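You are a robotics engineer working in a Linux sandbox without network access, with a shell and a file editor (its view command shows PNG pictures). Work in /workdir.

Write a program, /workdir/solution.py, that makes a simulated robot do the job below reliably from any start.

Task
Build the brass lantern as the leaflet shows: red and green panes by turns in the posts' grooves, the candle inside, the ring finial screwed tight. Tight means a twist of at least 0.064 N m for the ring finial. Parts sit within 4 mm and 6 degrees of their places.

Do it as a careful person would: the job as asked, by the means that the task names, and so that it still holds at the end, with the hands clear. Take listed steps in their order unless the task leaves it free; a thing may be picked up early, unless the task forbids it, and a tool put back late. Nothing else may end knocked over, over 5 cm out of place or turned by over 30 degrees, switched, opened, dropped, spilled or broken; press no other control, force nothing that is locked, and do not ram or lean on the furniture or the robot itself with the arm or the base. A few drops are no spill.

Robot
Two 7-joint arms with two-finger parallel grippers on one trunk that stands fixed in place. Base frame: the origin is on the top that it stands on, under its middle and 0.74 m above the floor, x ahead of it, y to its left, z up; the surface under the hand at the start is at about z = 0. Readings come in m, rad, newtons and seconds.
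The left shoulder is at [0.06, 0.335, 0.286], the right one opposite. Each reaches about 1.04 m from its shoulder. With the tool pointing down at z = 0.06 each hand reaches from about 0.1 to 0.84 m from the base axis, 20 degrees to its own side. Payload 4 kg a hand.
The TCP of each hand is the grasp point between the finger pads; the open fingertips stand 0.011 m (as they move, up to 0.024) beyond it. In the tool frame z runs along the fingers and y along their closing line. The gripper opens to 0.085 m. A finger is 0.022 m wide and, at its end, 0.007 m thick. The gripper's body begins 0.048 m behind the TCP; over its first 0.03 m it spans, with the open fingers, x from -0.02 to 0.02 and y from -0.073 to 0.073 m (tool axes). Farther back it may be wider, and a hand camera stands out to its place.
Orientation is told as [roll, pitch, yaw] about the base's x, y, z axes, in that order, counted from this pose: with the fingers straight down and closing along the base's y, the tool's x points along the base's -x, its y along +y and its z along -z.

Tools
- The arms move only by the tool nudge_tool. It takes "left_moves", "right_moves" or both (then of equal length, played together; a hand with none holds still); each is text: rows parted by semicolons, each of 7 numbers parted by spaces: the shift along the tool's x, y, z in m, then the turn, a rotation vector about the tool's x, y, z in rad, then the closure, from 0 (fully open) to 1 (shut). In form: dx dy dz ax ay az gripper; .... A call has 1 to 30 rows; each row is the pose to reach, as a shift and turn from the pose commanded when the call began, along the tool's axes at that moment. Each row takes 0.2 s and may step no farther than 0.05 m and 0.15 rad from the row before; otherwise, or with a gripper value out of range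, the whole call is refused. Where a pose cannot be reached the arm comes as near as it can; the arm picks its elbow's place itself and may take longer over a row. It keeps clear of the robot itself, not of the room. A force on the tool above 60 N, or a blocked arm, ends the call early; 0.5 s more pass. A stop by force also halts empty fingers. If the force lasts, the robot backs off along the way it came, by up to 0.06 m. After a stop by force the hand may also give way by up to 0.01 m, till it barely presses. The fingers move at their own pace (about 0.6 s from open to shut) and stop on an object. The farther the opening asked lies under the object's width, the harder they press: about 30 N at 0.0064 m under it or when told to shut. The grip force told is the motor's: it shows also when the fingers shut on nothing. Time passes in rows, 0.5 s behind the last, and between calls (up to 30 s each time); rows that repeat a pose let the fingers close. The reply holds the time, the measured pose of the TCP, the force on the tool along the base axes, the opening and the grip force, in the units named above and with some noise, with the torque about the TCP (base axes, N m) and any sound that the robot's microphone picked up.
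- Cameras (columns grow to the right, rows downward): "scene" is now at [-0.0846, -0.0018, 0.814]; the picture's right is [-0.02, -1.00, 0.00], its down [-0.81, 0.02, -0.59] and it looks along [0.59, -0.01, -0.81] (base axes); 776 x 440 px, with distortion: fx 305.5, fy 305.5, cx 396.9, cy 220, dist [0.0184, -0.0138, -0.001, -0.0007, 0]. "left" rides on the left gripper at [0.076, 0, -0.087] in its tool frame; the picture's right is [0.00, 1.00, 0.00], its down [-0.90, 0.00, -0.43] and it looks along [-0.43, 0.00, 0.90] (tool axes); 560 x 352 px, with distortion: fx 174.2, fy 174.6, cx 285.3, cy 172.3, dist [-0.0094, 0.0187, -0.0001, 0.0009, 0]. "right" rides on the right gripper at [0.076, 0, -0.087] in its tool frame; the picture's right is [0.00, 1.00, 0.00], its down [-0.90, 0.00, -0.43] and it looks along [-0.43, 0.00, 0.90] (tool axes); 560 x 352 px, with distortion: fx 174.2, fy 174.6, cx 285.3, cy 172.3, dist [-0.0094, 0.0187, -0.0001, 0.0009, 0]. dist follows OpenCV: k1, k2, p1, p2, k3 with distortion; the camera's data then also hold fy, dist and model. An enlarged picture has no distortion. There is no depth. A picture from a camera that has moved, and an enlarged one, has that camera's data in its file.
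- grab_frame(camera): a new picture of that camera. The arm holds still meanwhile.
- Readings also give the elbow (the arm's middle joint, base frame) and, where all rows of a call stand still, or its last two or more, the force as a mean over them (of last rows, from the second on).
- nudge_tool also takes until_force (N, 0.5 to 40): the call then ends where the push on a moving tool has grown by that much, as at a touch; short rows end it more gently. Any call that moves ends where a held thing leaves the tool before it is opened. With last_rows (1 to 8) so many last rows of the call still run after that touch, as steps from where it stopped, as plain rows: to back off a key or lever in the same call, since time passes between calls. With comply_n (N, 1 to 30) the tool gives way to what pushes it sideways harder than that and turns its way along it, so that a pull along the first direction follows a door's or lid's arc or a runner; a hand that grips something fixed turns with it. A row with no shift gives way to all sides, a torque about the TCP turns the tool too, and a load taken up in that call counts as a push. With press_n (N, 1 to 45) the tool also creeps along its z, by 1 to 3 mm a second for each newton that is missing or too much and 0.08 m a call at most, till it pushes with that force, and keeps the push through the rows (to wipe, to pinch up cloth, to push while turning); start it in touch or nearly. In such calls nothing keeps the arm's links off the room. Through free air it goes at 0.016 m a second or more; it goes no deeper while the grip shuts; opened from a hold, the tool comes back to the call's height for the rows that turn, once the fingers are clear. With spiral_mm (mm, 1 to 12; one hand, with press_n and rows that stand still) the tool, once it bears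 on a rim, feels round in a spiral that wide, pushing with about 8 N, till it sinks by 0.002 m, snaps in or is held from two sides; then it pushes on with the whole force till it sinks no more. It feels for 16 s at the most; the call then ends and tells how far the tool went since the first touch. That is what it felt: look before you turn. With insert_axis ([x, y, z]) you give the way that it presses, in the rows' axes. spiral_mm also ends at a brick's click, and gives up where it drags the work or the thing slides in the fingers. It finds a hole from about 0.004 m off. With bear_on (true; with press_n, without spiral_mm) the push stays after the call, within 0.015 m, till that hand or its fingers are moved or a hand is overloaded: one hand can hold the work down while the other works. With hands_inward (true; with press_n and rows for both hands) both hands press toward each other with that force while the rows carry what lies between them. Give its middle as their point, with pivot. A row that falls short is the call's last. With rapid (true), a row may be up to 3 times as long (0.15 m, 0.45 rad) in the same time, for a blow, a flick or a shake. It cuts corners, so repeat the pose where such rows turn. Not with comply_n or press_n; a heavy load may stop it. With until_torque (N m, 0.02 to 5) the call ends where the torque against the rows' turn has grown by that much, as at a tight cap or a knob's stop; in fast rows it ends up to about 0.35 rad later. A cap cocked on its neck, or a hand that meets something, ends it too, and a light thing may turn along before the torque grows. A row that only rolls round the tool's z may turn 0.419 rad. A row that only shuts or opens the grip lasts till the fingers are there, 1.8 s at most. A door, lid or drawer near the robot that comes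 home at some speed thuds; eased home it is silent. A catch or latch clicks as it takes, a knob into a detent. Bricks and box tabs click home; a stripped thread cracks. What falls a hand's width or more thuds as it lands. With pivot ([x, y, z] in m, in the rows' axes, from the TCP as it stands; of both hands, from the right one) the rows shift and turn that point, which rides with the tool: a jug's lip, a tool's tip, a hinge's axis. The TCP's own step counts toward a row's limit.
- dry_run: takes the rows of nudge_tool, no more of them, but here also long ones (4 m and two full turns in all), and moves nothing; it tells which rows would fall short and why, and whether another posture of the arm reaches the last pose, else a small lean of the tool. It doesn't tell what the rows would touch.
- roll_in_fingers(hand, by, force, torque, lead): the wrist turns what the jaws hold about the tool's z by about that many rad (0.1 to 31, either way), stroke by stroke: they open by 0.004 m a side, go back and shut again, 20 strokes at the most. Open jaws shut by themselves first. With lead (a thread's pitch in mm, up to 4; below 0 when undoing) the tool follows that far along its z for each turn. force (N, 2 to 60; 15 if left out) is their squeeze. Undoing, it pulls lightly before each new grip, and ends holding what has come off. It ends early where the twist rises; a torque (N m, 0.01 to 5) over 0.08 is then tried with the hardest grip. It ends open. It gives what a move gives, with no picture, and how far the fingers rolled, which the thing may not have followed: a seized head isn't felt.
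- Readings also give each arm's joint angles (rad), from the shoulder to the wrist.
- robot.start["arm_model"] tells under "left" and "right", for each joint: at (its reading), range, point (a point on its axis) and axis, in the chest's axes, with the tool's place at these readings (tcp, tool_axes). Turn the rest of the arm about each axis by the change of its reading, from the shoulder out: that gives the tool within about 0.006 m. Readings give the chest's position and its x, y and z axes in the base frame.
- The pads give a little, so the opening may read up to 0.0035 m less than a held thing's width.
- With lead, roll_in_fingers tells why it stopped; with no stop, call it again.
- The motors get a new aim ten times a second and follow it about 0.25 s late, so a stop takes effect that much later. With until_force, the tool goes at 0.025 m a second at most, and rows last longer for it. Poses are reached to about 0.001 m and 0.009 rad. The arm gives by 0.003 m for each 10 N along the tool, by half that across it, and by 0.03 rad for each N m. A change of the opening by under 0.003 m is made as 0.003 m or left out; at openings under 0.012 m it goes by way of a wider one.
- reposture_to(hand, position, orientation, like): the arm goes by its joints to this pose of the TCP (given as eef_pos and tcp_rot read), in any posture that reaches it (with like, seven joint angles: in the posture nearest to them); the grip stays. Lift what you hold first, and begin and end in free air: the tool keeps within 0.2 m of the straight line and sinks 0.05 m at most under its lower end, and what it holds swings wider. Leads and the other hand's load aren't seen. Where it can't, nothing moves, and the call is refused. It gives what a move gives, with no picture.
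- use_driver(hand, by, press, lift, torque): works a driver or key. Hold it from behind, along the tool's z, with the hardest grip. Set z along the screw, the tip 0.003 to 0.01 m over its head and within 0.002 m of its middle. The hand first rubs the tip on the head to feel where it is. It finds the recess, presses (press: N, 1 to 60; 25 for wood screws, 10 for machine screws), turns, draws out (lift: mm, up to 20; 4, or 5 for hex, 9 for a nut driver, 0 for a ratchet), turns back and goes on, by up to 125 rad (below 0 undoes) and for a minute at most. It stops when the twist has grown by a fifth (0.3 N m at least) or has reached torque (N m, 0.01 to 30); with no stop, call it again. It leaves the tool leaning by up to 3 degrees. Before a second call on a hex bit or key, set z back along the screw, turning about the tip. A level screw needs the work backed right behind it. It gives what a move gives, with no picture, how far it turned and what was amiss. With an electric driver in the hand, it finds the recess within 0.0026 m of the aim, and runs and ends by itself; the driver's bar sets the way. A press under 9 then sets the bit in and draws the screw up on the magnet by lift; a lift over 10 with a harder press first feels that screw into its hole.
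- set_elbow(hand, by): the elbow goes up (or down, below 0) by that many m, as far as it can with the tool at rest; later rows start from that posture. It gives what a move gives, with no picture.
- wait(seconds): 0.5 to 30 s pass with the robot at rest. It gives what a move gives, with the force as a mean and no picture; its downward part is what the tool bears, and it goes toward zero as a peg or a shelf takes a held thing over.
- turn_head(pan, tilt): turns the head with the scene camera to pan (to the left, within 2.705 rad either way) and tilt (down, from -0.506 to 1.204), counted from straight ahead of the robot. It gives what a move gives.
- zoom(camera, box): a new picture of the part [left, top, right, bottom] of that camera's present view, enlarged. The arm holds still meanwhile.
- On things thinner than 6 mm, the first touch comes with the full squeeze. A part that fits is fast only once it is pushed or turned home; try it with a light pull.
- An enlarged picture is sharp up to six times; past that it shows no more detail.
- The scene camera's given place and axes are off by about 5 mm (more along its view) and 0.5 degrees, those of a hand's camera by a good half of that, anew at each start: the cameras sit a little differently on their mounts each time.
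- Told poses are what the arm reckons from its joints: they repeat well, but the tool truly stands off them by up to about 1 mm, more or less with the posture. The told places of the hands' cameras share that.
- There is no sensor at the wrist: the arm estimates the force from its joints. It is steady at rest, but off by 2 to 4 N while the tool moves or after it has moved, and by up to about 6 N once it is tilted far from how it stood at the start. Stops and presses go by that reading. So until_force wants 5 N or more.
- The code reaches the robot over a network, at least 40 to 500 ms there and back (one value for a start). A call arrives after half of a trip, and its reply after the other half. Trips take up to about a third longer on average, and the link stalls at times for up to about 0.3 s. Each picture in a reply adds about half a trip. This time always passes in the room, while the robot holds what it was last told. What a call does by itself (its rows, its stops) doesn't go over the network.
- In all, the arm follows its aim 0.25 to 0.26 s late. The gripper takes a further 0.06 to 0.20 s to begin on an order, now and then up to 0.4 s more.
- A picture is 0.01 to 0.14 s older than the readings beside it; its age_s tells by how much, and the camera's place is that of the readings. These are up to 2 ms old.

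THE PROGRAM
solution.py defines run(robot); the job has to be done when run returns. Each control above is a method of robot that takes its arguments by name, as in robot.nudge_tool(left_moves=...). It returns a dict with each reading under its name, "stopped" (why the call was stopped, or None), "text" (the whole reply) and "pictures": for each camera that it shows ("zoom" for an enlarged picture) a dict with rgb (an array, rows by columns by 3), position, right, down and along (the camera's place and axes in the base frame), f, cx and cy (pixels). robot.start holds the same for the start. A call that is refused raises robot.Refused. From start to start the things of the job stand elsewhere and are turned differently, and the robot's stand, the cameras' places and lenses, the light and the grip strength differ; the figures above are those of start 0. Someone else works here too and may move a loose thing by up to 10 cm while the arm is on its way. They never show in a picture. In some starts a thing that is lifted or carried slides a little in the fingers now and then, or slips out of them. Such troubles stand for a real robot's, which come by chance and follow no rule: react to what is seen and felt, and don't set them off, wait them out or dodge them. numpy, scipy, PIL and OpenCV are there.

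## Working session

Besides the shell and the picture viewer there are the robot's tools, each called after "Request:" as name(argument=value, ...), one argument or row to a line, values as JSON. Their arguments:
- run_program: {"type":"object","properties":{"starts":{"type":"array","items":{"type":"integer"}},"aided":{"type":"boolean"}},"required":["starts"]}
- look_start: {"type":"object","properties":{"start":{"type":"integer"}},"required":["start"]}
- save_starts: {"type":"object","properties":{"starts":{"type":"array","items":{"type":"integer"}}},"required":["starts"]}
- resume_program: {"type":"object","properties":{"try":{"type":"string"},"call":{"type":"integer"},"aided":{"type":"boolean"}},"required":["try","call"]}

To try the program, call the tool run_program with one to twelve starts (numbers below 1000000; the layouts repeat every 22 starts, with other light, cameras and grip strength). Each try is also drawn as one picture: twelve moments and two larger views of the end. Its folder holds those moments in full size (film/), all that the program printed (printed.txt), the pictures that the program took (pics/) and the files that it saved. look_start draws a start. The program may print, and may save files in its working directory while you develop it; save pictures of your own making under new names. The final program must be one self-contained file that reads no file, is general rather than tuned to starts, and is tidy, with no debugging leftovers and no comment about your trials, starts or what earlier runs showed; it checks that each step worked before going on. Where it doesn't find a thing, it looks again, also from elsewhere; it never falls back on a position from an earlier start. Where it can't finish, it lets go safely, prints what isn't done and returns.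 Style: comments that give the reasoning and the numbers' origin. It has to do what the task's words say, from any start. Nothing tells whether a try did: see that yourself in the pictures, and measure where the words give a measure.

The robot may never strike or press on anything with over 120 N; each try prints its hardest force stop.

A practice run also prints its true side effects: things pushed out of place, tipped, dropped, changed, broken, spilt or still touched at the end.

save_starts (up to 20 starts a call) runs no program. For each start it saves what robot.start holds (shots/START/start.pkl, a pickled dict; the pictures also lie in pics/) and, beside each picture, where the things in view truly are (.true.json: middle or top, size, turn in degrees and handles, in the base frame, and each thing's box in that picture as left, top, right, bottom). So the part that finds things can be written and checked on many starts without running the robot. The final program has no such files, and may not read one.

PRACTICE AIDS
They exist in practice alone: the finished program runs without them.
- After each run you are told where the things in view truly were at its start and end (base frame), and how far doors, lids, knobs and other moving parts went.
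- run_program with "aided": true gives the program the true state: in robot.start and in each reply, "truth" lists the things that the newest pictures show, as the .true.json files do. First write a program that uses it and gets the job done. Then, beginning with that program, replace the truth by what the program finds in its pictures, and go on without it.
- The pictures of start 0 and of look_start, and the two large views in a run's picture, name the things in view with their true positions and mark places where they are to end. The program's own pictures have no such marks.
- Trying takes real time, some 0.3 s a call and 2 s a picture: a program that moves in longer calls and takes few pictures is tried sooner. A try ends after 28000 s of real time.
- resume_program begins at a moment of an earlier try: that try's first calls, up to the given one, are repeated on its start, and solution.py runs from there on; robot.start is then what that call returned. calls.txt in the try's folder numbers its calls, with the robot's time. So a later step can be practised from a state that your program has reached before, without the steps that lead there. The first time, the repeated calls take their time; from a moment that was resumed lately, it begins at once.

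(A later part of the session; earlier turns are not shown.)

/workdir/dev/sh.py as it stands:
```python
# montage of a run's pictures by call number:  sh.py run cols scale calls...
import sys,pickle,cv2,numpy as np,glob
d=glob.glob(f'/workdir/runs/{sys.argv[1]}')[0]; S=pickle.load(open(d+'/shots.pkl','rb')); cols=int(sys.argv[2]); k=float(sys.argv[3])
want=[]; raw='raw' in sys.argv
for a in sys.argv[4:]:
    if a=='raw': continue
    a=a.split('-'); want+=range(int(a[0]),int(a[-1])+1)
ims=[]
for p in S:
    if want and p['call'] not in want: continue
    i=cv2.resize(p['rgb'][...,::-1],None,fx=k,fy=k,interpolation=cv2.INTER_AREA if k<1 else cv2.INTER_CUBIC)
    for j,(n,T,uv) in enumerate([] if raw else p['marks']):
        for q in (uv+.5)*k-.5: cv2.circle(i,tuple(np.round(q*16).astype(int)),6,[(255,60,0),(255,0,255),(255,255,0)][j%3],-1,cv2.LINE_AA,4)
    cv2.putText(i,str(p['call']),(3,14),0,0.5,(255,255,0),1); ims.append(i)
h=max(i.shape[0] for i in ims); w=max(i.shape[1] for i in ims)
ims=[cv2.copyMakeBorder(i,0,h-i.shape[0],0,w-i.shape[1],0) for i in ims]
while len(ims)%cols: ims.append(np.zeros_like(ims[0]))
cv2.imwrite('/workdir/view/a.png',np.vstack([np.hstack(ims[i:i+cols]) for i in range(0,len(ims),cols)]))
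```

```bash
cd /workdir; for r in runs/025_*; do echo == $r; grep 'TROUBLE\|miss\|not fed\|put first\|\] top\|bears\|Trace\|Error\|end real' $r/log.txt | cut -c1-150 | head -30; done
```

```text
== runs/025_start47
[58 132] TROUBLE the right hand cannot reach its aim
[197 399] miss 0 [  0.1  -1.9 101. ] 0.6
[227 470] miss 0 [  3.4  -1.2 101. ] 0.6
[229 476] miss 0.0008 [  3.9  -0.  101. ] 0.1
[237 500] miss 0 [  1.8  -0.4 101.9] 3.2
[346 886] bears stopped in row 10 (right hand): the torque grew by the amount asked; the commanded pose is now the measured one
[347 886] top [  0.    0.4 120.1] y-6.5 t0.5 | [  0.4   0.4 135.5] y51.1 t0.2 | [  0.5   0.2 209.1] y0.0 t0.3
[349 888] top [  0.2   0.6 119.9] y-4.0 t0.8 | [  0.8   0.7 135.7] y53.4 t0.3 | [  0.3   0.4 208.7] y0.0 t0.7
[353 892] top [ -0.1   0.8 119.7] y-4.0 t0.7 | [  0.4   0.8 135.4] y53.4 t0.2 | [  0.3   0.8 208.8] y0.0 t0.8
[355 894] top [ -0.3  -0.1 119.9] y-0.7 t0.3 | [  0.1   0.2 135.6] y61.6 t0.4 | [ -0.1  -0.1 209.2] y0.0 t1.1
[357 897] top [  0.2   0.1 119.5] y-2.2 t0.4 | [  0.5   0.4 135.3] y60.2 t0.2 | [  0.    0.1 208.5] y0.1 t1.1
[359 903] end real 4151 cpu 74
== runs/025_start48
[257 562] TROUBLE the crown slipped out of the left hand
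[331 873] bears stopped in row 10 (right hand): the torque grew by the amount asked; the commanded pose is now the measured one
[332 873] top [  0.2  -0.3 119.8] y-6.7 t0.7 | [  1.   -0.3 135.7] y-8.6 t0.3 | [ -0.2  -0.4 208. ] y-0.0 t0.6
[334 876] top [  0.   -0.2 119.7] y-4.2 t1.1 | [  0.6  -0.2 136. ] y-6.5 t0.1 | [ -0.2   0.1 208. ] y-0.0 t0.9
[338 881] top [ -0.    0.3 119.6] y-4.3 t0.8 | [  0.9   0.3 135.9] y-6.4 t0.1 | [ -0.4   0.4 207.8] y-0.0 t1.1
[340 884] top [ -1.4   0.  119.8] y-0.6 t0.5 | [ -0.5   0.2 135.8] y1.8 t0.3 | [ -1.7  -0.  208. ] y-0.0 t1.1
[342 886] top [ -0.3   0.2 119.7] y-1.8 t0.8 | [  0.4   0.4 135.8] y0.5 t0.0 | [ -0.4   0.4 208.2] y-0.0 t0.9
[344 893] end real 4052 cpu 74
== runs/025_start56
[37 75] TROUBLE the base is not where it was seen
[46 91] TROUBLE the base is not where it was seen
[57 108] TROUBLE the base is not where it was seen
[68 128] TROUBLE the base is not where it was seen
[79 146] TROUBLE the base is not where it was seen
[90 166] TROUBLE the base is not where it was seen
[101 186] TROUBLE the base is not where it was seen
[112 205] TROUBLE the base is not where it was seen
[123 226] TROUBLE the base is not where it was seen
[134 245] TROUBLE the base is not where it was seen
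[136 250] end real 750 cpu 65
== runs/025_start57
[74 165] TROUBLE the right hand cannot reach its aim
[75 166] TROUBLE the right hand cannot reach its aim
[76 167] TROUBLE the right hand cannot reach its aim
[77 168] TROUBLE the right hand cannot reach its aim
[78 169] TROUBLE the right hand cannot reach its aim
[79 170] TROUBLE the right hand cannot reach its aim
[80 171] TROUBLE the right hand cannot reach its aim
[81 172] TROUBLE the right hand cannot reach its aim
[82 173] TROUBLE the right hand cannot reach its aim
[83 174] TROUBLE the right hand cannot reach its aim
[84 175] TROUBLE the right hand cannot reach its aim
[85 176] TROUBLE the right hand cannot reach its aim
[86 177] TROUBLE the right hand cannot reach its aim
[87 178] TROUBLE the right hand cannot reach its aim
[88 179] TROUBLE the right hand cannot reach its aim
[89 180] TROUBLE the right hand cannot reach its aim
[90 181] TROUBLE the right hand cannot reach its aim
[91 182] TROUBLE the right hand cannot reach its aim
[92 183] TROUBLE the right hand cannot reach its aim
[93 184] TROUBLE the right hand cannot reach its aim
[93 184] end real 555 cpu 32
```

```bash
cd /workdir; echo 56; grep -v '   \. ' runs/025_start56/log.txt | cut -c1-170 | head -32; echo 57; sed -n '/^\[5[0-9] /,/^\[76 /p' runs/025_start57/log.txt | grep -v 'survey' | sed 's/F \[.*\] w/w/' | cut -c1-290 | tail -32; echo 47;  sed -n '/^\[53 /,/^\[62 /p' runs/025_start47/log.txt | sed 's/F \[.*\] w/w/' | cut -c1-330
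```

```text
56
[10 22] survey base [(0.76, '[478.  15.   0.] y44.0 t0.0')]
[12 30] cal 0.7 [482.1  15.7   2.5] y42.8 t0.1
[14 32] cal 0.71 [481.7  15.8   2.4] y42.7 t0.2
[16 35] cal 0.65 [479.7  14.1   3.2] y42.8 t0.1
[18 38] cal 0.71 [482.2  15.9   2.7] y42.8 t0.2
[20 41] cal 0.66 [484.5  14.2   2.6] y42.8 t0.2
[22 45] cal 0.72 [482.8  10.8   2.6] y42.8 t0.2
[22 45] calibrated left 0.67 [  1.7  -4.    0.   -0.1  -0.2 -22.6   2.8  -1.    2.4   0.6  -1.3   1.1] [482.   13.3   0. ] y42.7 t0.0
[26 52] survey crown [(0.85, '[466. 404.   4.] y28.0 t0.0')]
[26 52] survey red pane [(0.79, '[526. 191.   8.] y90.0 t0.0'), (0.71, '[559. 191.   8.] y90.0 t0.0')]
[26 52] survey green pane [(0.69, '[421. 188.   8.] y90.0 t0.0'), (0.59, '[490. 188.   8.] y90.0 t0.0'), (0.51, '[457. 188.   8.] y90.0 t0.0')]
[31 62] survey base [(0.7, '[481.  15.   0.] y40.0 t0.0')]
[33 68] cal 0.69 [486.1  15.6   9.5] y42.6 t0.2
[35 71] cal 0.68 [485.7  15.8  10.6] y42.6 t0.3
[37 75] cal 0.36 [485.5  13.1   1.4] y42.5 t0.9
[37 75] TROUBLE the base is not where it was seen
[42 82] survey base [(0.69, '[481.  15.   0.] y44.0 t0.0')]
[44 88] cal 0.69 [486.2  15.8   9.3] y42.6 t0.2
[46 91] cal 0.33 [482.2  14.5   2.9] y42.5 t0.6
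[46 91] TROUBLE the base is not where it was seen
[51 96] survey base [(0.69, '[481.  15.   0.] y44.0 t0.0')]
[53 101] cal 0.7 [486.2  16.1   9.5] y42.6 t0.2
[55 104] cal 0.67 [485.7  15.7  10.6] y42.6 t0.3
[57 108] cal 0.36 [485.2  13.1   1.4] y42.5 t1.0
[57 108] TROUBLE the base is not where it was seen
[62 116] survey base [(0.69, '[481.  15.   0.] y40.0 t0.0')]
[64 122] cal 0.69 [486.5  15.9   9.2] y42.6 t0.2
[66 125] cal 0.67 [485.9  15.7  10.8] y42.6 t0.3
[68 128] cal 0.36 [485.2  12.9   1.1] y42.5 t1.0
[68 128] TROUBLE the base is not where it was seen
[73 135] survey base [(0.69, '[481.  15.   0.] y44.0 t0.0')]
[75 140] cal 0.69 [485.7  15.6   8.7] y42.5 t0.2
57
[52 114]    T ['every row is in reach']
[53 117]    . nudge r [ 0.6228 -0.2055  0.1931] w 0.0504 q7 0.314  
[54 118]    . nudge r [ 0.6218 -0.2063  0.0616] w 0.0504 q7 0.262  
[55 120]    . nudge r [ 0.6212 -0.2064  0.0323] w 0.0504 q7 0.262  
[56 122]    . nudge r [ 0.6221 -0.2061  0.0327] w 0.0275 q7 0.262  
[56 122] gripped 0.0275 [ 622.9 -207.5   32.7] y39.9 t179.7
[57 125]    . nudge r [ 0.5893 -0.3607  0.0441] w 0.0275 q7 0.572  
[58 128]    . nudge r [ 0.5888 -0.3614  0.0326] w 0.0275 q7 0.576 stopped in row 11 (right hand): the force on the tool changed by as much as was asked; the 
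[58 128] set down [ 603.7 -348.7   22.4] y-63.5 t90.1
[59 129]    . nudge r [ 0.5889 -0.3614  0.0325] w 0.0504 q7 0.576  
[60 131]    . nudge r [ 0.5884 -0.3613  0.0719] w 0.0504 q7 0.595  
[61 134]    . nudge r [ 0.5111 -0.358   0.1899] w 0.0504 q7 -0.04  
[62 134] believe finial 0.75 tint 1.0 [ 602.2 -347.4   21.1] y-45.3 t90.1 [-0.71 -0.7  -0.  ]
[63 137]    . nudge r [ 0.591  -0.357   0.0867] w 0.0504 q7 -0.065  
[64 137] believe finial 0.76 tint 0.99 [ 602.2 -347.3   22.2] y-45.4 t90.4 [-0.71 -0.71 -0.01]
[64 137] plan 1.74 True [ 590.  -362.5    8. ] y-67.5 t0.0
[65 137]    T ['every row is in reach']
[66 144]    . nudge r [ 0.5738 -0.3743  0.1924] w 0.0504 q7 -1.595  
[67 145]    . nudge r [ 0.574  -0.3737  0.0617] w 0.0504 q7 -1.309  
[68 147]    . nudge r [ 0.5832 -0.364   0.0338] w 0.0504 q7 -1.274  
[69 149]    . nudge r [ 0.5833 -0.3642  0.0342] w 0.0273 q7 -1.274  
[69 149] gripped 0.0273 [ 584.1 -365.6   34.2] y-135.2 t154.7
[70 155]    . nudge r [ 0.5913 -0.3708  0.1999] w 0.0273 q7 0.806  
[71 160]    . nudge r [ 0.5937 -0.3726  0.0462] w 0.0273 q7 2.204  
[72 163]    . nudge r [ 0.5939 -0.3731  0.0339] w 0.0273 q7 2.206 stopped in row 11 (right hand): the force on the tool changed by as much as was asked; the 
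[72 163] set down [ 589.7 -362.7    8. ] y-67.7 t0.3
[73 164]    . nudge r [ 0.5938 -0.3731  0.0338] w 0.0504 q7 2.206  
[74 165]    . nudge r [ 0.5991 -0.3885  0.0424] w 0.0504 q7 2.171  {'right hand out of reach, approached as far as the arm can': 'row 1 (row 1: joint 6 at its end (1 is at the shoulder); short by 0.022 m and 0.0 rad)'}
[74 165] TROUBLE the right hand cannot reach its aim
[75 166]    . nudge r [ 0.5994 -0.391   0.044 ] w 0.0504 q7 2.168  {'right hand out of reach, approached as far as the arm can': 'row 1 (row 1: joint 6 at its end (1 is at the shoulder); short by 0.037 m and 0.0 rad)'}
[75 166] TROUBLE the right hand cannot reach its aim
[76 167]    . nudge r [ 0.5999 -0.3935  0.0453] w 0.0504 q7 2.175  {'right hand out of reach, approached as far as the arm can': 'row 1 (row 1: joint 6 at its end (1 is at the shoulder); short by 0.037 m and 0.0 rad)'}
47
[53 118]    . nudge r [ 0.6352 -0.2173  0.193 ] w 0.0506 q7 0.482  
[54 119]    . nudge r [ 0.6368 -0.2167  0.0623] w 0.0506 q7 0.438  
[55 122]    . nudge r [ 0.626  -0.226   0.0353] w 0.0506 q7 0.424  
[56 123]    . nudge r [ 0.626  -0.2259  0.0355] w 0.0282 q7 0.424  
[56 123] gripped 0.0282 [ 624.9 -227.3   35.5] y40.1 t155.0
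[57 130]    . nudge r [ 0.594  -0.2452  0.139 ] w 0.0275 q7 -1.888  
[58 132]    . nudge r [ 0.593  -0.2451  0.0887] w 0.0275 q7 -2.152  {'right hand out of reach, approached as far as the arm can': 'row 8 (row 8: joint 6 at its end (1 is at the shoulder); short by 0.003 m and 0.052 rad)'}
[58 132] TROUBLE the right hand cannot reach its aim
[59 138]    . nudge r [ 0.6259 -0.2259  0.199 ] w 0.0275 q7 0.532  
[60 141]    . nudge r [ 0.6264 -0.2255  0.0467] w 0.0275 q7 0.438  
[61 144]    . nudge r [ 0.626  -0.2255  0.0354] w 0.0275 q7 0.435 stopped in row 11 (right hand): the force on the tool changed by as much as was asked; the 
[61 144] set down [ 605.2 -243.7   22.6] y-139.8 t89.8
[62 145]    . nudge r [ 0.626  -0.2255  0.0353] w 0.0506 q7 0.435  
```

```bash
cd /workdir && python3 dev/sh.py '025_start56' 3 0.66 25-46
```

```text
(no output)
```

View /workdir/view/a.png

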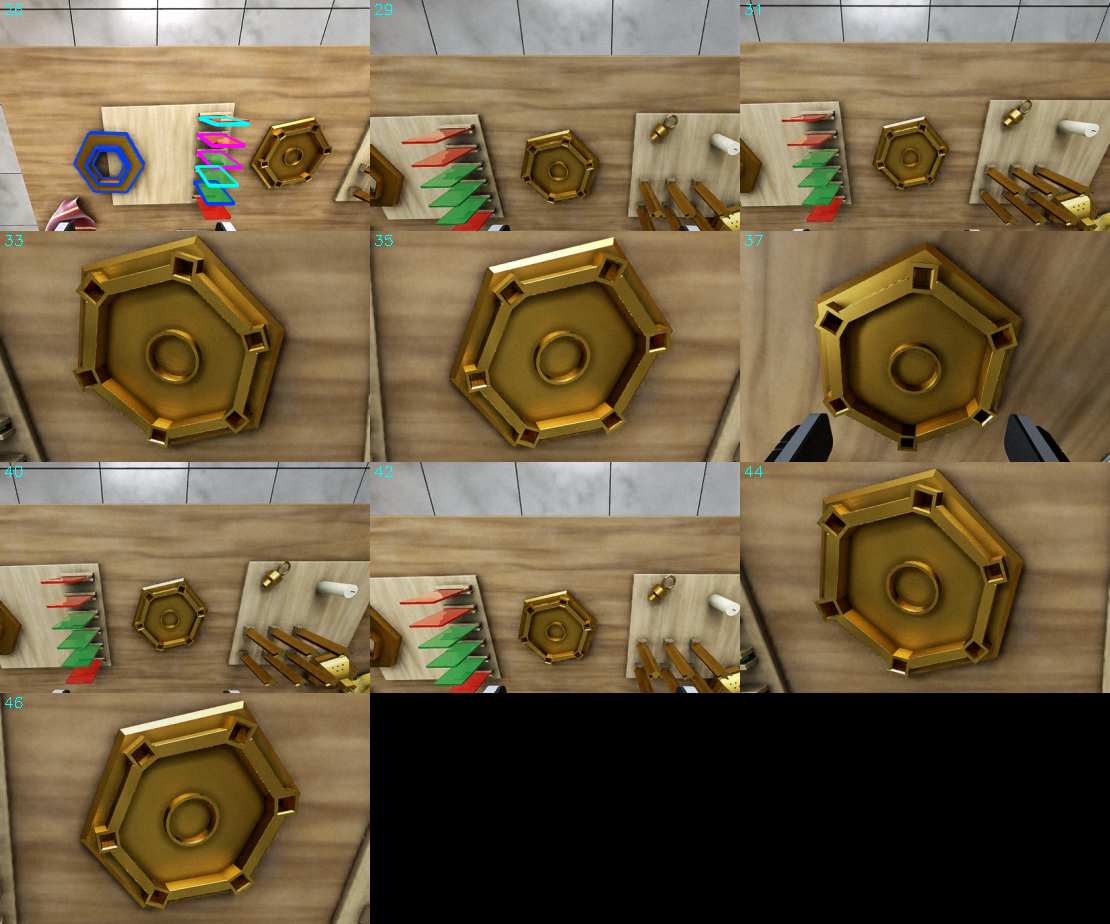

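```bash
cd /workdir; wc -l dev/src/*; cat dev/build.sh; cat dev/src/a_head.py dev/src/b_shapes.py
```

```text
   86 dev/src/a_head.py
  276 dev/src/b_shapes.py
  242 dev/src/c_vision.py
  195 dev/src/d_hand.py
  860 dev/src/e_job.py
   26 dev/src/t_a.py
    8 dev/src/t_fin.py
   27 dev/src/t_gen.py
   15 dev/src/t_x.py
   56 dev/src/z_dev.py
 1791 total
#!/bin/bash
cd /workdir/dev/src; cat a_head.py b_shapes.py c_vision.py d_hand.py e_job.py $1 z_dev.py > /workdir/solution.py; cd /workdir; python3 -c "import solution"; rm -rf __pycache__ log.txt
"""Builds the brass lantern: cup, candle, six posts, six panes, crown, roof, ring finial.

Every part is found by matching an edge model of it in the hand cameras' pictures. The right
hand takes what lies on the right (cup, candle, posts, roof, finial), the left hand the panes and
the crown. Before a part goes in, one picture shows both the part in the fingers and its seat,
so that slips in the grip and the arm's own errors drop out.

Lengths are in m, except in the parts' drawings, which are in mm. A pose is a 4 x 4 matrix.
"""
from contextlib import suppress
from functools import cache
from itertools import product

import cv2
import numpy as np
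from numpy.linalg import inv, norm
from scipy.optimize import least_squares
from scipy.spatial import ConvexHull
from scipy.spatial.transform import Rotation

MM = 1e-3
PI = np.pi
SIXTH = PI / 3
UP = np.array([0.0, 0.0, 1.0])


class Trouble(Exception):
    """A step did not work; the message says how."""


class Mishap(Trouble):
    """Something fell, stuck or was bumped, so what is already built may have suffered."""


# ---------------------------------------------------------------------------------- geometry

def pose(place=(0, 0, 0), rotation=(0, 0, 0)):
    T = np.eye(4)
    T[:3, :3] = cv2.Rodrigues(np.array(rotation, float))[0]
    T[:3, 3] = place
    return T


def turn(angle):
    return pose(rotation=(0, 0, angle))


def lift(height):
    return pose((0, 0, height))


def apply(T, points):
    return np.asarray(points, float) @ T[:3, :3].T + T[:3, 3]


def unit(v):
    return v / np.maximum(norm(v, axis=-1, keepdims=True), 1e-12)


def wrap(angle, period=2 * PI):
    return (angle + period / 2) % period - period / 2


def rotation_of(T):
    return Rotation.from_matrix(T[:3, :3]).as_rotvec()


def yaw_of(T):
    return np.arctan2(T[1, 0], T[0, 0])


def tilt_of(T):
    return np.arccos(np.clip(T[2, 2], -1, 1))


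def swing(a, b):
    """The shortest rotation vector that takes direction a to direction b."""
    axis = np.cross(a, b)
    return unit(axis) * np.arctan2(norm(axis), np.dot(a, b))


def grid(reach, step, axes=((1, 0, 0), (0, 1, 0))):
    """Shifts on a grid along two axes, up to `reach` (one figure or one for each) either way."""
    a, b = (np.arange(-int(r / step), int(r / step) + 1) * step for r in np.broadcast_to(reach, 2))
    return np.array(list(product(a, b))) @ np.array(axes, float)


# ------------------------------------------------------------------------------------ shapes

def ring(radius, z, corners=16):
    a = np.arange(corners) * 2 * PI / corners
    return np.column_stack([radius * np.cos(a), radius * np.sin(a), np.full(corners, z)])


def hexagon(apothem, z):
    return ring(apothem / np.cos(PI / 6), z, 6)


def rectangle(half_x, half_y, z, x=0.0):
    return np.array([[x + half_x, half_y, z], [x - half_x, half_y, z],
                     [x - half_x, -half_y, z], [x + half_x, -half_y, z]], float)


def level(outline, z):
    return np.column_stack([outline, np.full(len(outline), z)])


class Shape:
    """Points along a thing's edges, and convex solids that tell which of them are hidden.

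    It is drawn in mm. An edge point with a bulge lies on the axis of a round surface of that
    radius and stands for the surface's outline, wherever that is seen from.
    """

    def __init__(self, name="", colour="brass", step=2.0, period=2 * PI):
        self.name, self.colour, self.step = name, colour, step
        self.period = period  # the least turn about z that leaves it alike; 0 for round things
        self.points, self.tangents = np.zeros((0, 3)), np.zeros((0, 3))
        self.bulges, self.solids, self.corners = np.zeros(0), [], np.zeros((0, 3))

    def add(self, points, tangents, bulge=0.0):
        self.points = np.vstack([self.points, points * MM])
        self.tangents = np.vstack([self.tangents, unit(np.broadcast_to(tangents, points.shape))])
        self.bulges = np.r_[self.bulges, np.full(len(points), bulge * MM)]

    def lines(self, starts, ends, bulge=0.0, step=None):
        for a, b in zip(np.array(starts, float), np.array(ends, float)):
            n = max(1, round(norm(b - a) / (step or self.step)))
            self.add(a + np.outer(np.arange(n) + 0.5, b - a) / n, b - a, bulge)

    def loops(self, *outlines, step=None):
        for outline in outlines:
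            self.lines(outline, np.roll(outline, -1, 0), step=step)

    def circle(self, radius, z):
        points = ring(radius, z, round(2 * PI * radius / self.step))
        self.add(points, np.cross(UP, points))

    def barrel(self, radius, bottom, top):
        for side in (-radius, radius):
            self.lines([(0, 0, bottom)], [(0, 0, top)], side)

    def solid(self, outlines, hole=None):
        def faces(rings):
            return np.unique(ConvexHull(np.vstack(rings) * MM).equations.round(7), axis=0)
        self.solids.append((faces(outlines), faces(hole) if hole else None))
        self.corners = np.vstack([self.corners, np.vstack(outlines) * MM])

    @property
    def middle(self):
        return (self.corners.min(0) + self.corners.max(0)) / 2

    @property
    def top(self):
        return UP * self.corners[:, 2].max()

    def outline(self, eye):
        """The edge points as they lie for an eye at that place."""
        if not self.bulges.any():
            return self.points
        side = np.cross(self.tangents, eye - self.points)
        distance = norm(side, axis=1, keepdims=True) + 1e-9
        side, bulges = side / distance, self.bulges[:, None]
        k = np.clip(bulges / distance, -0.99, 0.99)
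        return self.points + bulges * (side * np.sqrt(1 - k * k) + np.cross(side, self.tangents) * k)

    def hides(self, points, eye):
        """Which of the points have one of the solids between them and the eye."""
        length = norm(eye - points, axis=1)
        rays = (eye - points) / length[:, None]

        def span(faces, grow):
            slope = rays @ faces[:, :3].T
            slope[np.abs(slope) < 1e-9] = 1e-9
            t = (grow - points @ faces[:, :3].T - faces[:, 3]) / slope
            return (np.where(slope < 0, t, 0).max(1, initial=0),
                    np.minimum(np.where(slope > 0, t, np.inf).min(1), length))

        hidden = np.zeros(len(points), bool)
        for faces, hole in self.solids:
            # Solids shrink by 0.1 mm so as not to hide their own edges.
            enter, leave = span(faces, -1e-4)
            hit = leave > enter
            if hole is not None and hit.any():
                hole_enter, hole_leave = span(hole, 1e-4)
                hit &= (hole_enter > enter) | (hole_leave < leave)
            hidden |= hit
        return hidden

    def clearance(self, points):
        """About how near the nearest of the points comes to the solids; below 0 inside one."""
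        return min((points @ faces[:, :3].T + faces[:, 3]).max(1).min() for faces, _ in self.solids)


# The parts' sizes were measured in close pictures, to about 0.3 mm. Each stands on its origin.

def draw_base():
    s = Shape("base", period=SIXTH)
    s.loops(hexagon(71.15, 7.6), hexagon(67.05, 12))
    s.solid([hexagon(71.15, 2), hexagon(71.15, 7.6), hexagon(67.05, 12)])
    s.solid([hexagon(57.95, 12), hexagon(57.95, 25.8)], [hexagon(49.45, 0), hexagon(49.45, 40)])
    for k in range(6):
        corner, side = turn(k * SIXTH), turn((k + 0.5) * SIXTH)
        mouth, outside = ([apply(corner, rectangle(half, half, z, 62)) for z in heights]
                          for half, heights in ((5.6, (0, 26, 40)), (8.17, (12, 26))))
        s.loops(mouth[1])
        s.lines(outside[1][[1, 3, 3]], outside[1][[0, 2, 0]])
        s.solid(outside, mouth)
        for apothem in (57.95, 49.45):
            s.lines(apply(side, [(apothem, -20, 26)]), apply(side, [(apothem, 20, 26)]))
    s.circle(18.95, 20)
    s.circle(16.6, 20)
    s.solid([ring(18.95, 12), ring(18.95, 20)], [ring(16.9, 0), ring(16.9, 40)])
    return s


def draw_cup():
    s = Shape("cup", step=1.5, period=0)
    s.circle(15, 28.3)
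    s.circle(12.1, 28.3)
    s.circle(15, 0.5)
    s.barrel(15, 1, 28)
    s.solid([ring(15, 0), ring(15, 28.3)])
    return s


def draw_candle():
    s = Shape("candle", "wax", step=1.5, period=0)
    s.circle(10.5, 61.5)
    s.circle(10.5, 0)
    s.barrel(10.5, 0, 61.5)
    s.solid([ring(10.5, 0), ring(10.5, 61.5)])
    for side in (-0.8, 0.8):  # the wick has many points, as it alone tells the top from the foot
        s.lines([(0, 0, 62.5)], [(0, 0, 67)], side, step=0.25)
    return s


def draw_post():
    """The flat back faces +x, the two grooves lie 60 degrees to either side of -x."""
    s = Shape("post")
    half = np.array([(6.45, 2.05), (1.5, 6.8), (-1.65, 12.2), (-2.55, 11.5), (0.55, 6.25),
                     (-5.75, 2.75), (-8.7, 8.0), (-9.6, 7.4), (-6.75, 2.2)])
    section = np.vstack([half, half[::-1] * (1, -1)])
    s.loops(level(section, 117), step=0.8)
    s.loops(level(section, 13), rectangle(4.5, 4.5, 1), step=1.5)
    s.lines(rectangle(4.5, 4.5, 1), rectangle(4.5, 4.5, 13))
    upright = section[[0, 2, 7, 10, 15, 17]]
    s.lines(level(upright, 13), level(upright, 117), step=5)
    for piece in ([0, 1, 4, 5, 8, 9, 12, 13, 16, 17], [1, 2, 3, 4], [5, 6, 7, 8],
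                  [9, 10, 11, 12], [13, 14, 15, 16]):
        s.solid([level(section[piece], 13), level(section[piece], 117)])
    s.solid([rectangle(4.5, 4.5, 0), rectangle(4.5, 4.5, 13)])
    return s


def draw_pane(colour, close):
    """It is 50 wide along x, 3 thick and 100 tall, with its corners cut by 2.

    Close over it the camera sees it edge on. Then only the short edges at its corners tell
    where it is along its width, so they get many points.
    """
    s = Shape(colour + " pane", colour, period=PI)
    plates = [rectangle(half, 1.5, z) for half, z in ((23, 0), (25, 2), (25, 98), (23, 100))]
    s.loops(plates[0], plates[3], step=1.5)
    for below, above in zip(plates, plates[1:]):
        s.lines(below, above, step=4)
    if close:
        for plate in (plates[1], plates[3]):
            ends = plate * (1, 0.6, 1)
            s.lines(ends[[0, 1]], ends[[3, 2]], step=0.06)
    s.solid(plates)
    return s


def draw_crown():
    s = Shape("crown", step=3, period=SIXTH)
    s.loops(hexagon(65.5, 0), hexagon(64.7, 14), hexagon(40, 14), hexagon(40, 27.3),
            hexagon(38, 27.3), hexagon(30, 14))
    s.solid([hexagon(65.5, 0), hexagon(64.7, 14)], [hexagon(30, -5), hexagon(30, 40)])
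    s.solid([hexagon(40, 14), hexagon(40, 27.3)], [hexagon(38, -5), hexagon(38, 40)])
    return s


def draw_roof():
    s = Shape("roof", period=SIXTH)
    slopes = [hexagon(41, 26), hexagon(38, 36), hexagon(12, 57.5)]
    knob = [hexagon(11.1, 57.5), hexagon(11.1, 74)]
    s.loops(*slopes, knob[1])
    s.lines(slopes[1], slopes[2])
    s.lines(*knob)
    s.solid([hexagon(41, 14)] + slopes)
    s.solid(knob)
    s.solid([hexagon(36, 0), hexagon(36, 14)])
    s.solid([ring(3, 74), ring(3, 86)])
    return s


def draw_finial(with_ring):
    """The ring helps to spot it; the body alone is round and simpler to measure."""
    s = Shape("finial", step=1, period=PI * with_ring)
    s.circle(8.9, 0)
    s.barrel(8.9, 0, 11)
    s.circle(13.9, 14)
    s.circle(13.9, 26)
    s.barrel(13.9, 14, 26)
    s.solid([ring(8.9, 0), ring(8.9, 11)])
    s.solid([ring(8.9, 11), ring(13.9, 14), ring(13.9, 26), ring(6, 32)])
    if with_ring:
        hoop = ring(1, 0, 48)[:, [2, 0, 1]]
        for side in (-1.85, 1.85):
            s.add(10.8 * hoop + (0, 0, 41), np.cross((1, 0, 0), hoop), side)
        s.solid([ring(12.6, x)[:, [2, 0, 1]] + (0, 0, 41) for x in (-0.1, 0.1)],
                [ring(9, x)[:, [2, 0, 1]] + (0, 0, 41) for x in (-1, 1)])
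    return s


def draw_holder():
    """What a post leaves behind on the tray, from the post's origin."""
    s = Shape("holder")
    s.solid([rectangle(8.5, 8.5, z) for z in (0, 13)])
    return s


def draw_top(name, colour, outline, period):
    """Only the top of a thing, for things whose sides are too faint to find them by."""
    s = Shape(name, colour, period=period)
    s.loops(outline)
    s.solid([outline, outline - UP])
    return s


def finger_reach(opening):
    """How far the fingertips stand beyond the TCP: 11 mm when open, 24 mm when shut."""
    return 0.024 - 0.013 * (opening / 0.085) ** 2


@cache
def draw_fingers(opening_mm):
    """In the tool's frame: the pads and the links behind them."""
    s = Shape()
    tip, inner = finger_reach(opening_mm * MM) / MM, opening_mm / 2
    for side in (-1, 1):
        s.solid([rectangle(11, 3.5, z) + (0, side * (inner + 3.5), 0) for z in (tip - 38, tip)])
        s.solid([rectangle(14, half, z) + (0, side * (inner + 4 + half), 0)
                 for half, z in ((4, tip - 30), (14, -48))])
    return s


def draw_wrist():
    """In the tool's frame: the gripper's body, the camera and the arm up to the wrist joint."""
    s = Shape()
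    s.solid([rectangle(20, 73, z) for z in (-78, -48)])
    s.solid([ring(48, z) for z in (-350, -78)])
    s.solid([rectangle(33, 28, z, 73) for z in (-125, -70)])
    return s


BASE, CUP, CANDLE, POST = draw_base(), draw_cup(), draw_candle(), draw_post()
CROWN, ROOF, FINIAL = draw_crown(), draw_roof(), draw_finial(False)
HOLDER, WRIST = draw_holder(), draw_wrist()
PANES = {colour: draw_pane(colour, True) for colour in ("red", "green")}
```

```bash
cd /workdir; cat dev/src/c_vision.py
```

```text
# ------------------------------------------------------------------------------------ seeing

class View:
    """An enlarged picture (these have no distortion) with its camera's pose."""

    BINS = 8  # directions of edges that the search tells apart

    def __init__(self, picture, fix=np.eye(4)):
        self.rgb, self.f = picture["rgb"], picture["f"]
        self.centre = np.array([picture["cx"], picture["cy"]])
        self.size = np.array(self.rgb.shape[1::-1])
        axes = np.array([picture["right"], picture["down"], picture["along"]]).T
        self.told = pose(picture["position"], Rotation.from_matrix(axes).as_rotvec())
        self.T = self.told @ fix
        self.blockers = []  # (shape, pose) of what may stand before the thing looked for
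        self.cache = {}

    def pixels(self, points):
        """Where points in the camera's frame show."""
        return self.centre + self.f * points[..., :2] / np.maximum(points[..., 2:], 1e-3)

    def project(self, points):
        return self.pixels(apply(inv(self.T), points))

    def shows(self, pixels):
        return ((pixels > 3) & (pixels < self.size - 4)).all(-1)

    def sample(self, image, pixels):
        u, v = np.moveaxis(np.clip(pixels + 0.5, 0, self.size - 1).astype(int), -1, 0)
        return image[v, u] * self.shows(pixels)

    def gradients(self, blur):
        """Of each colour, relative to the brightness there, so that shade does not matter.

        Differences of hue count double: they part brass from wood, and shadows have none.
        """
        if blur not in self.cache:
            image = self.rgb.astype(np.float32)
            light = cv2.GaussianBlur(image.mean(2), (0, 0), 3 * blur)[..., None] + 40
            image = cv2.GaussianBlur(image, (0, 0), blur)
            image = 2 * image - image.mean(2, keepdims=True)
            self.cache[blur] = [cv2.Sobel(image, -1, k, 1 - k, scale=blur / 8) / light for k in (1, 0)]
        return self.cache[blur]

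    @staticmethod
    def contrast(gx, gy, normals):
        """The square of the gradient across an edge, less what runs along it."""
        nx, ny = normals[..., :1], normals[..., 1:]
        across, along = ((gx * nx + gy * ny) ** 2).sum(-1), ((gy * nx - gx * ny) ** 2).sum(-1)
        return np.maximum(across - 2 * along, 0)

    @staticmethod
    def belief(contrast):
        """0 to 1; wood grain stays well under a gradient of 0.08, true edges lie over it."""
        return contrast / (contrast + 0.08 ** 2)

    def edge_maps(self, spread):
        """For each direction, how well an edge shows within `spread` pixels."""
        if ("edges", spread) not in self.cache:
            gx, gy = self.gradients(1 if spread < 5 else 2)
            disc = cv2.getStructuringElement(cv2.MORPH_ELLIPSE, (spread | 1, spread | 1))
            maps = []
            for angle in np.arange(self.BINS) * PI / self.BINS:
                normal = np.array([np.cos(angle), np.sin(angle)], np.float32)
                edges = cv2.dilate(self.belief(self.contrast(gx, gy, normal)), disc)
                maps.append(cv2.GaussianBlur(edges, (0, 0), 0.3 * spread))
            self.cache["edges", spread] = np.array(maps)
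        return self.cache["edges", spread]

    def paint(self, colour):
        """0 to 1 for each pixel: has it that colour? The picture's median, wood, sets the balance."""
        if colour not in self.cache:
            r, g, b = np.log(cv2.GaussianBlur(self.rgb.astype(np.float32), (0, 0), 0.8) + 6).transpose(2, 0, 1)
            wood = max(np.median((r + g) / 2 - b), 0.2)
            yellow, red, light = (r + g) / 2 - b - wood, r - g - np.median(r - g), g - np.median(g)
            shades = {"brass": yellow / 0.4 - 0.5, "red": red / 0.3 - 0.5, "green": -red / 0.25 - 0.6,
                      "wax": np.minimum(-yellow / wood / 0.3 - 1.3, light / 0.3 + 1)}
            self.cache.update({name: np.clip(shade, 0, 1) for name, shade in shades.items()})
        return self.cache[colour]

    def ignore(self, shape, T):
        """Wipes a known thing's colour out, so that it is not taken for another. Brass may pass for red."""
        outline = cv2.convexHull(self.project(apply(T, shape.corners)).round().astype(np.int32))
        for colour in ("brass", "red", "wax") if shape.colour == "brass" else (shape.colour,):
            cv2.fillConvexPoly(self.paint(colour), outline, 0)

    def tinted(self, colour, pixels):
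        """How much of the colour there is within 3 pixels of each of the pixels."""
        return self.sample(cv2.dilate(self.paint(colour), np.ones((7, 7))), pixels)

    def edges(self, shape, T):
        """The edge points in sight of a shape posed at T in the camera's frame.

        Gives their numbers, their places in that frame and their normals in the picture.
        """
        eye = inv(T)[:3, 3]
        own = shape.outline(eye)
        points = apply(T, own)
        pixels = self.pixels(points)
        run = self.pixels(points + 1e-4 * shape.tangents @ T[:3, :3].T) - pixels
        # An edge seen nearly end on (under a quarter of its length) has no direction to speak of.
        seen = (points[:, 2] > 0.02) & self.shows(pixels) & (norm(run, axis=1) * points[:, 2] > 0.25e-4 * self.f)
        seen[seen] = ~shape.hides(own[seen], eye)
        for other, place in self.blockers:
            to_other = inv(place) @ self.T
            seen[seen] = ~other.hides(apply(to_other, points[seen]), to_other[:3, 3])
        return np.flatnonzero(seen), points[seen], unit(run[seen])[:, ::-1] * (-1, 1)


def match(view, shape, T, shifts, grain, coloured):
    """How well the shape fits the picture at T moved by each of the shifts, to within `grain`."""
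    to_camera = inv(view.T)
    middle = shifts.mean(0)
    seen_at = to_camera @ pose(middle) @ T
    _, points, normals = view.edges(shape, seen_at)
    if len(points) < 12:
        return np.full(len(shifts), np.nan)
    every = len(points) // 150 + 1
    points, normals = points[::every], normals[::every]
    scale = view.f / np.median(points[:, 2])
    pixels = view.pixels(points + ((shifts - middle) @ to_camera[:3, :3].T)[:, None])
    u, v = np.moveaxis(np.clip(pixels + 0.5, 0, view.size - 1).astype(int), -1, 0)
    bins = np.round(np.arctan2(normals[:, 1], normals[:, 0]) / PI * view.BINS).astype(int) % view.BINS
    score = view.edge_maps(max(2, round(grain * scale)))[bins, v, u].mean(1)
    if coloured:
        # The colour should lie just inside the outline and not just outside it.
        beside = np.vstack([normals, -normals]) * 1.2 * grain * scale
        far = 2 * np.vstack([points, points])
        far[:, :2] += beside * far[:, 2:] / view.f
        inside = shape.hides(apply(inv(seen_at), far), inv(seen_at)[:3, 3])
        paint = view.sample(view.paint(shape.colour), np.hstack([pixels, pixels]) + beside)
        # A thing seen edge on has next to no inside; then its colour on the outline counts instead.
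        on_outline = view.sample(view.paint(shape.colour), pixels).mean(1)
        within = (paint[:, inside].sum(1) + 10 * on_outline) / (inside.sum() + 10)
        score = (score + within - paint[:, ~inside].sum(1) / max((~inside).sum(), 1)) / 2
    return score


def search(views, shape, poses, shifts, grain, count=4, coloured=False):
    """The best few distinct poses, as (score, pose), among all the poses with all the shifts."""
    found = []
    for T in poses:
        live = shifts
        if coloured:
            for view in views:
                for count_of_marks, least in ((3, 0.2), (15, 0.5)):
                    marks = apply(T, shape.points[::len(shape.points) // count_of_marks])
                    live = live[view.tinted(shape.colour, view.project(marks + live[:, None])).mean(1) > least]
        # Which edges are in sight is worked out anew for each square of 6 cm.
        squares = np.round(live / 0.06) @ (1, 100, 10000)
        for square in np.unique(squares):
            near = live[squares == square]
            scores = np.nan_to_num([match(view, shape, T, near, grain, coloured) for view in views]).mean(0)
            found += [(scores[k], pose(near[k]) @ T) for k in np.argsort(-scores)[:6]]
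    best = []
    for score, T in sorted(found, key=lambda f: -f[0]):
        if all(mismatch(shape, T, other) > 2 * grain for _, other in best):
            best.append((score, T))
            if len(best) == count:
                break
    return best


def alike(shape, T, like):
    """Of the poses that leave the shape where T has it, the one turned most like `like`."""
    between = inv(T) @ like
    angle = np.arctan2(between[1, 0] - between[0, 1], between[0, 0] + between[1, 1])
    return T @ turn(angle - wrap(angle, shape.period) if shape.period else angle)


def mismatch(shape, A, B):
    """How far the farthest corner of the shape moves between two poses."""
    return norm(apply(alike(shape, A, B), shape.corners) - apply(B, shape.corners), axis=1).max()


def fit(views, shape, model, sigma, widths, x=None):
    """Draws the shape's edges onto the pictures' edges; gives the unknowns and a score of 0 to 1.

    model(x, view) is the shape's pose in that camera's frame, sigma how far each unknown may be
    from 0. Each edge point is pulled by all edges across it, weighted by a bell whose width (mm)
    shrinks step by step, so that no single wrong edge decides.
    """
    sigma = np.array(sigma, float)
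    x = np.zeros(len(sigma)) if x is None else x
    score = 0.0
    for width in widths:
        slopes, offsets, beliefs = [], [], []
        for view in views:
            numbers, points, normals = view.edges(shape, model(x, view))
            if len(numbers) < 6:
                continue
            pixels = view.pixels(points)
            bell = max(width * MM * view.f / np.median(points[:, 2]), 0.9)
            moved = [model(x + 1e-3 * step, view) for step in np.diag(sigma)]
            slopes.append(np.column_stack([
                ((view.pixels(apply(T, shape.outline(inv(T)[:3, 3])[numbers])) - pixels) * normals).sum(1)
                for T in moved]) * 1e3 / bell)
            across = np.linspace(-3, 3, 25)
            u, v = np.moveaxis(pixels[:, None] + bell * across[:, None] * normals[:, None], -1, 0).astype("f")
            gx, gy = (cv2.remap(g, u, v, cv2.INTER_LINEAR)
                      for g in view.gradients(max(1, 2 ** round(np.log2(bell / 4)))))
            g = np.sqrt(view.contrast(gx, gy, normals[:, None]))
            before, here, after = g[:, :-2], g[:, 1:-1], g[:, 2:]
            apex = 0.5 * (before - after) / np.minimum(before - 2 * here + after, -1e-9)
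            offsets.append(across[1:-1] + np.clip(apex, -0.5, 0.5) * (across[1] - across[0]))
            beliefs.append(((here > before) & (here >= after)) * view.belief(here ** 2))
        if not slopes:
            return x, 0.0
        slopes, offsets, beliefs = np.vstack(slopes), np.vstack(offsets), np.vstack(beliefs)
        step = np.zeros(len(x))
        for _ in range(8):
            pull = beliefs * np.exp(-0.5 * (offsets - (slopes @ step)[:, None]) ** 2)
            support = pull.sum(1)
            pull /= (support + 0.15)[:, None]  # 0.15 stands for "this edge does not show"
            pull *= min(1, 40 / len(pull))  # neighbours err alike, so all count as 40 at most
            step = np.linalg.solve(slopes.T @ (slopes * pull.sum(1)[:, None]) + np.eye(len(x)),
                                   slopes.T @ (pull * offsets).sum(1) - x / sigma)
        x = x + step * sigma
        score = np.minimum(support, 1).mean()
    return x, score


def refine(views, shape, T, sigma, widths=(1, 0.7, 0.5, 0.4, 0.3), frame=None, start=None):
    """Fits a pose near T; sigma holds three shifts and three turns, along and about the frame's axes."""
    frame = pose(T[:3, 3]) if frame is None else frame
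    inner = inv(frame) @ T
    cameras = {view: inv(view.T) @ frame for view in views}
    x = None
    if start is not None:
        moved = inv(frame) @ start @ inv(inner)
        x = np.r_[moved[:3, 3], rotation_of(moved)]
    x, score = fit(views, shape, lambda x, view: cameras[view] @ pose(x[:3], x[3:]) @ inner, sigma, widths, x)
    return score, frame @ pose(x[:3], x[3:]) @ inner


def locate(views, shape, T, poses, shifts, sigma, frame=None):
    """Searches close pictures round T to 1.5 mm, fits the best few finds and gives the best one."""
    fits = [refine(views, shape, T, sigma, frame=frame, start=alike(shape, find, T))
            for _, find in search(views, shape, poses, shifts, 0.0015)]
    return max(fits, key=lambda f: f[0])
```

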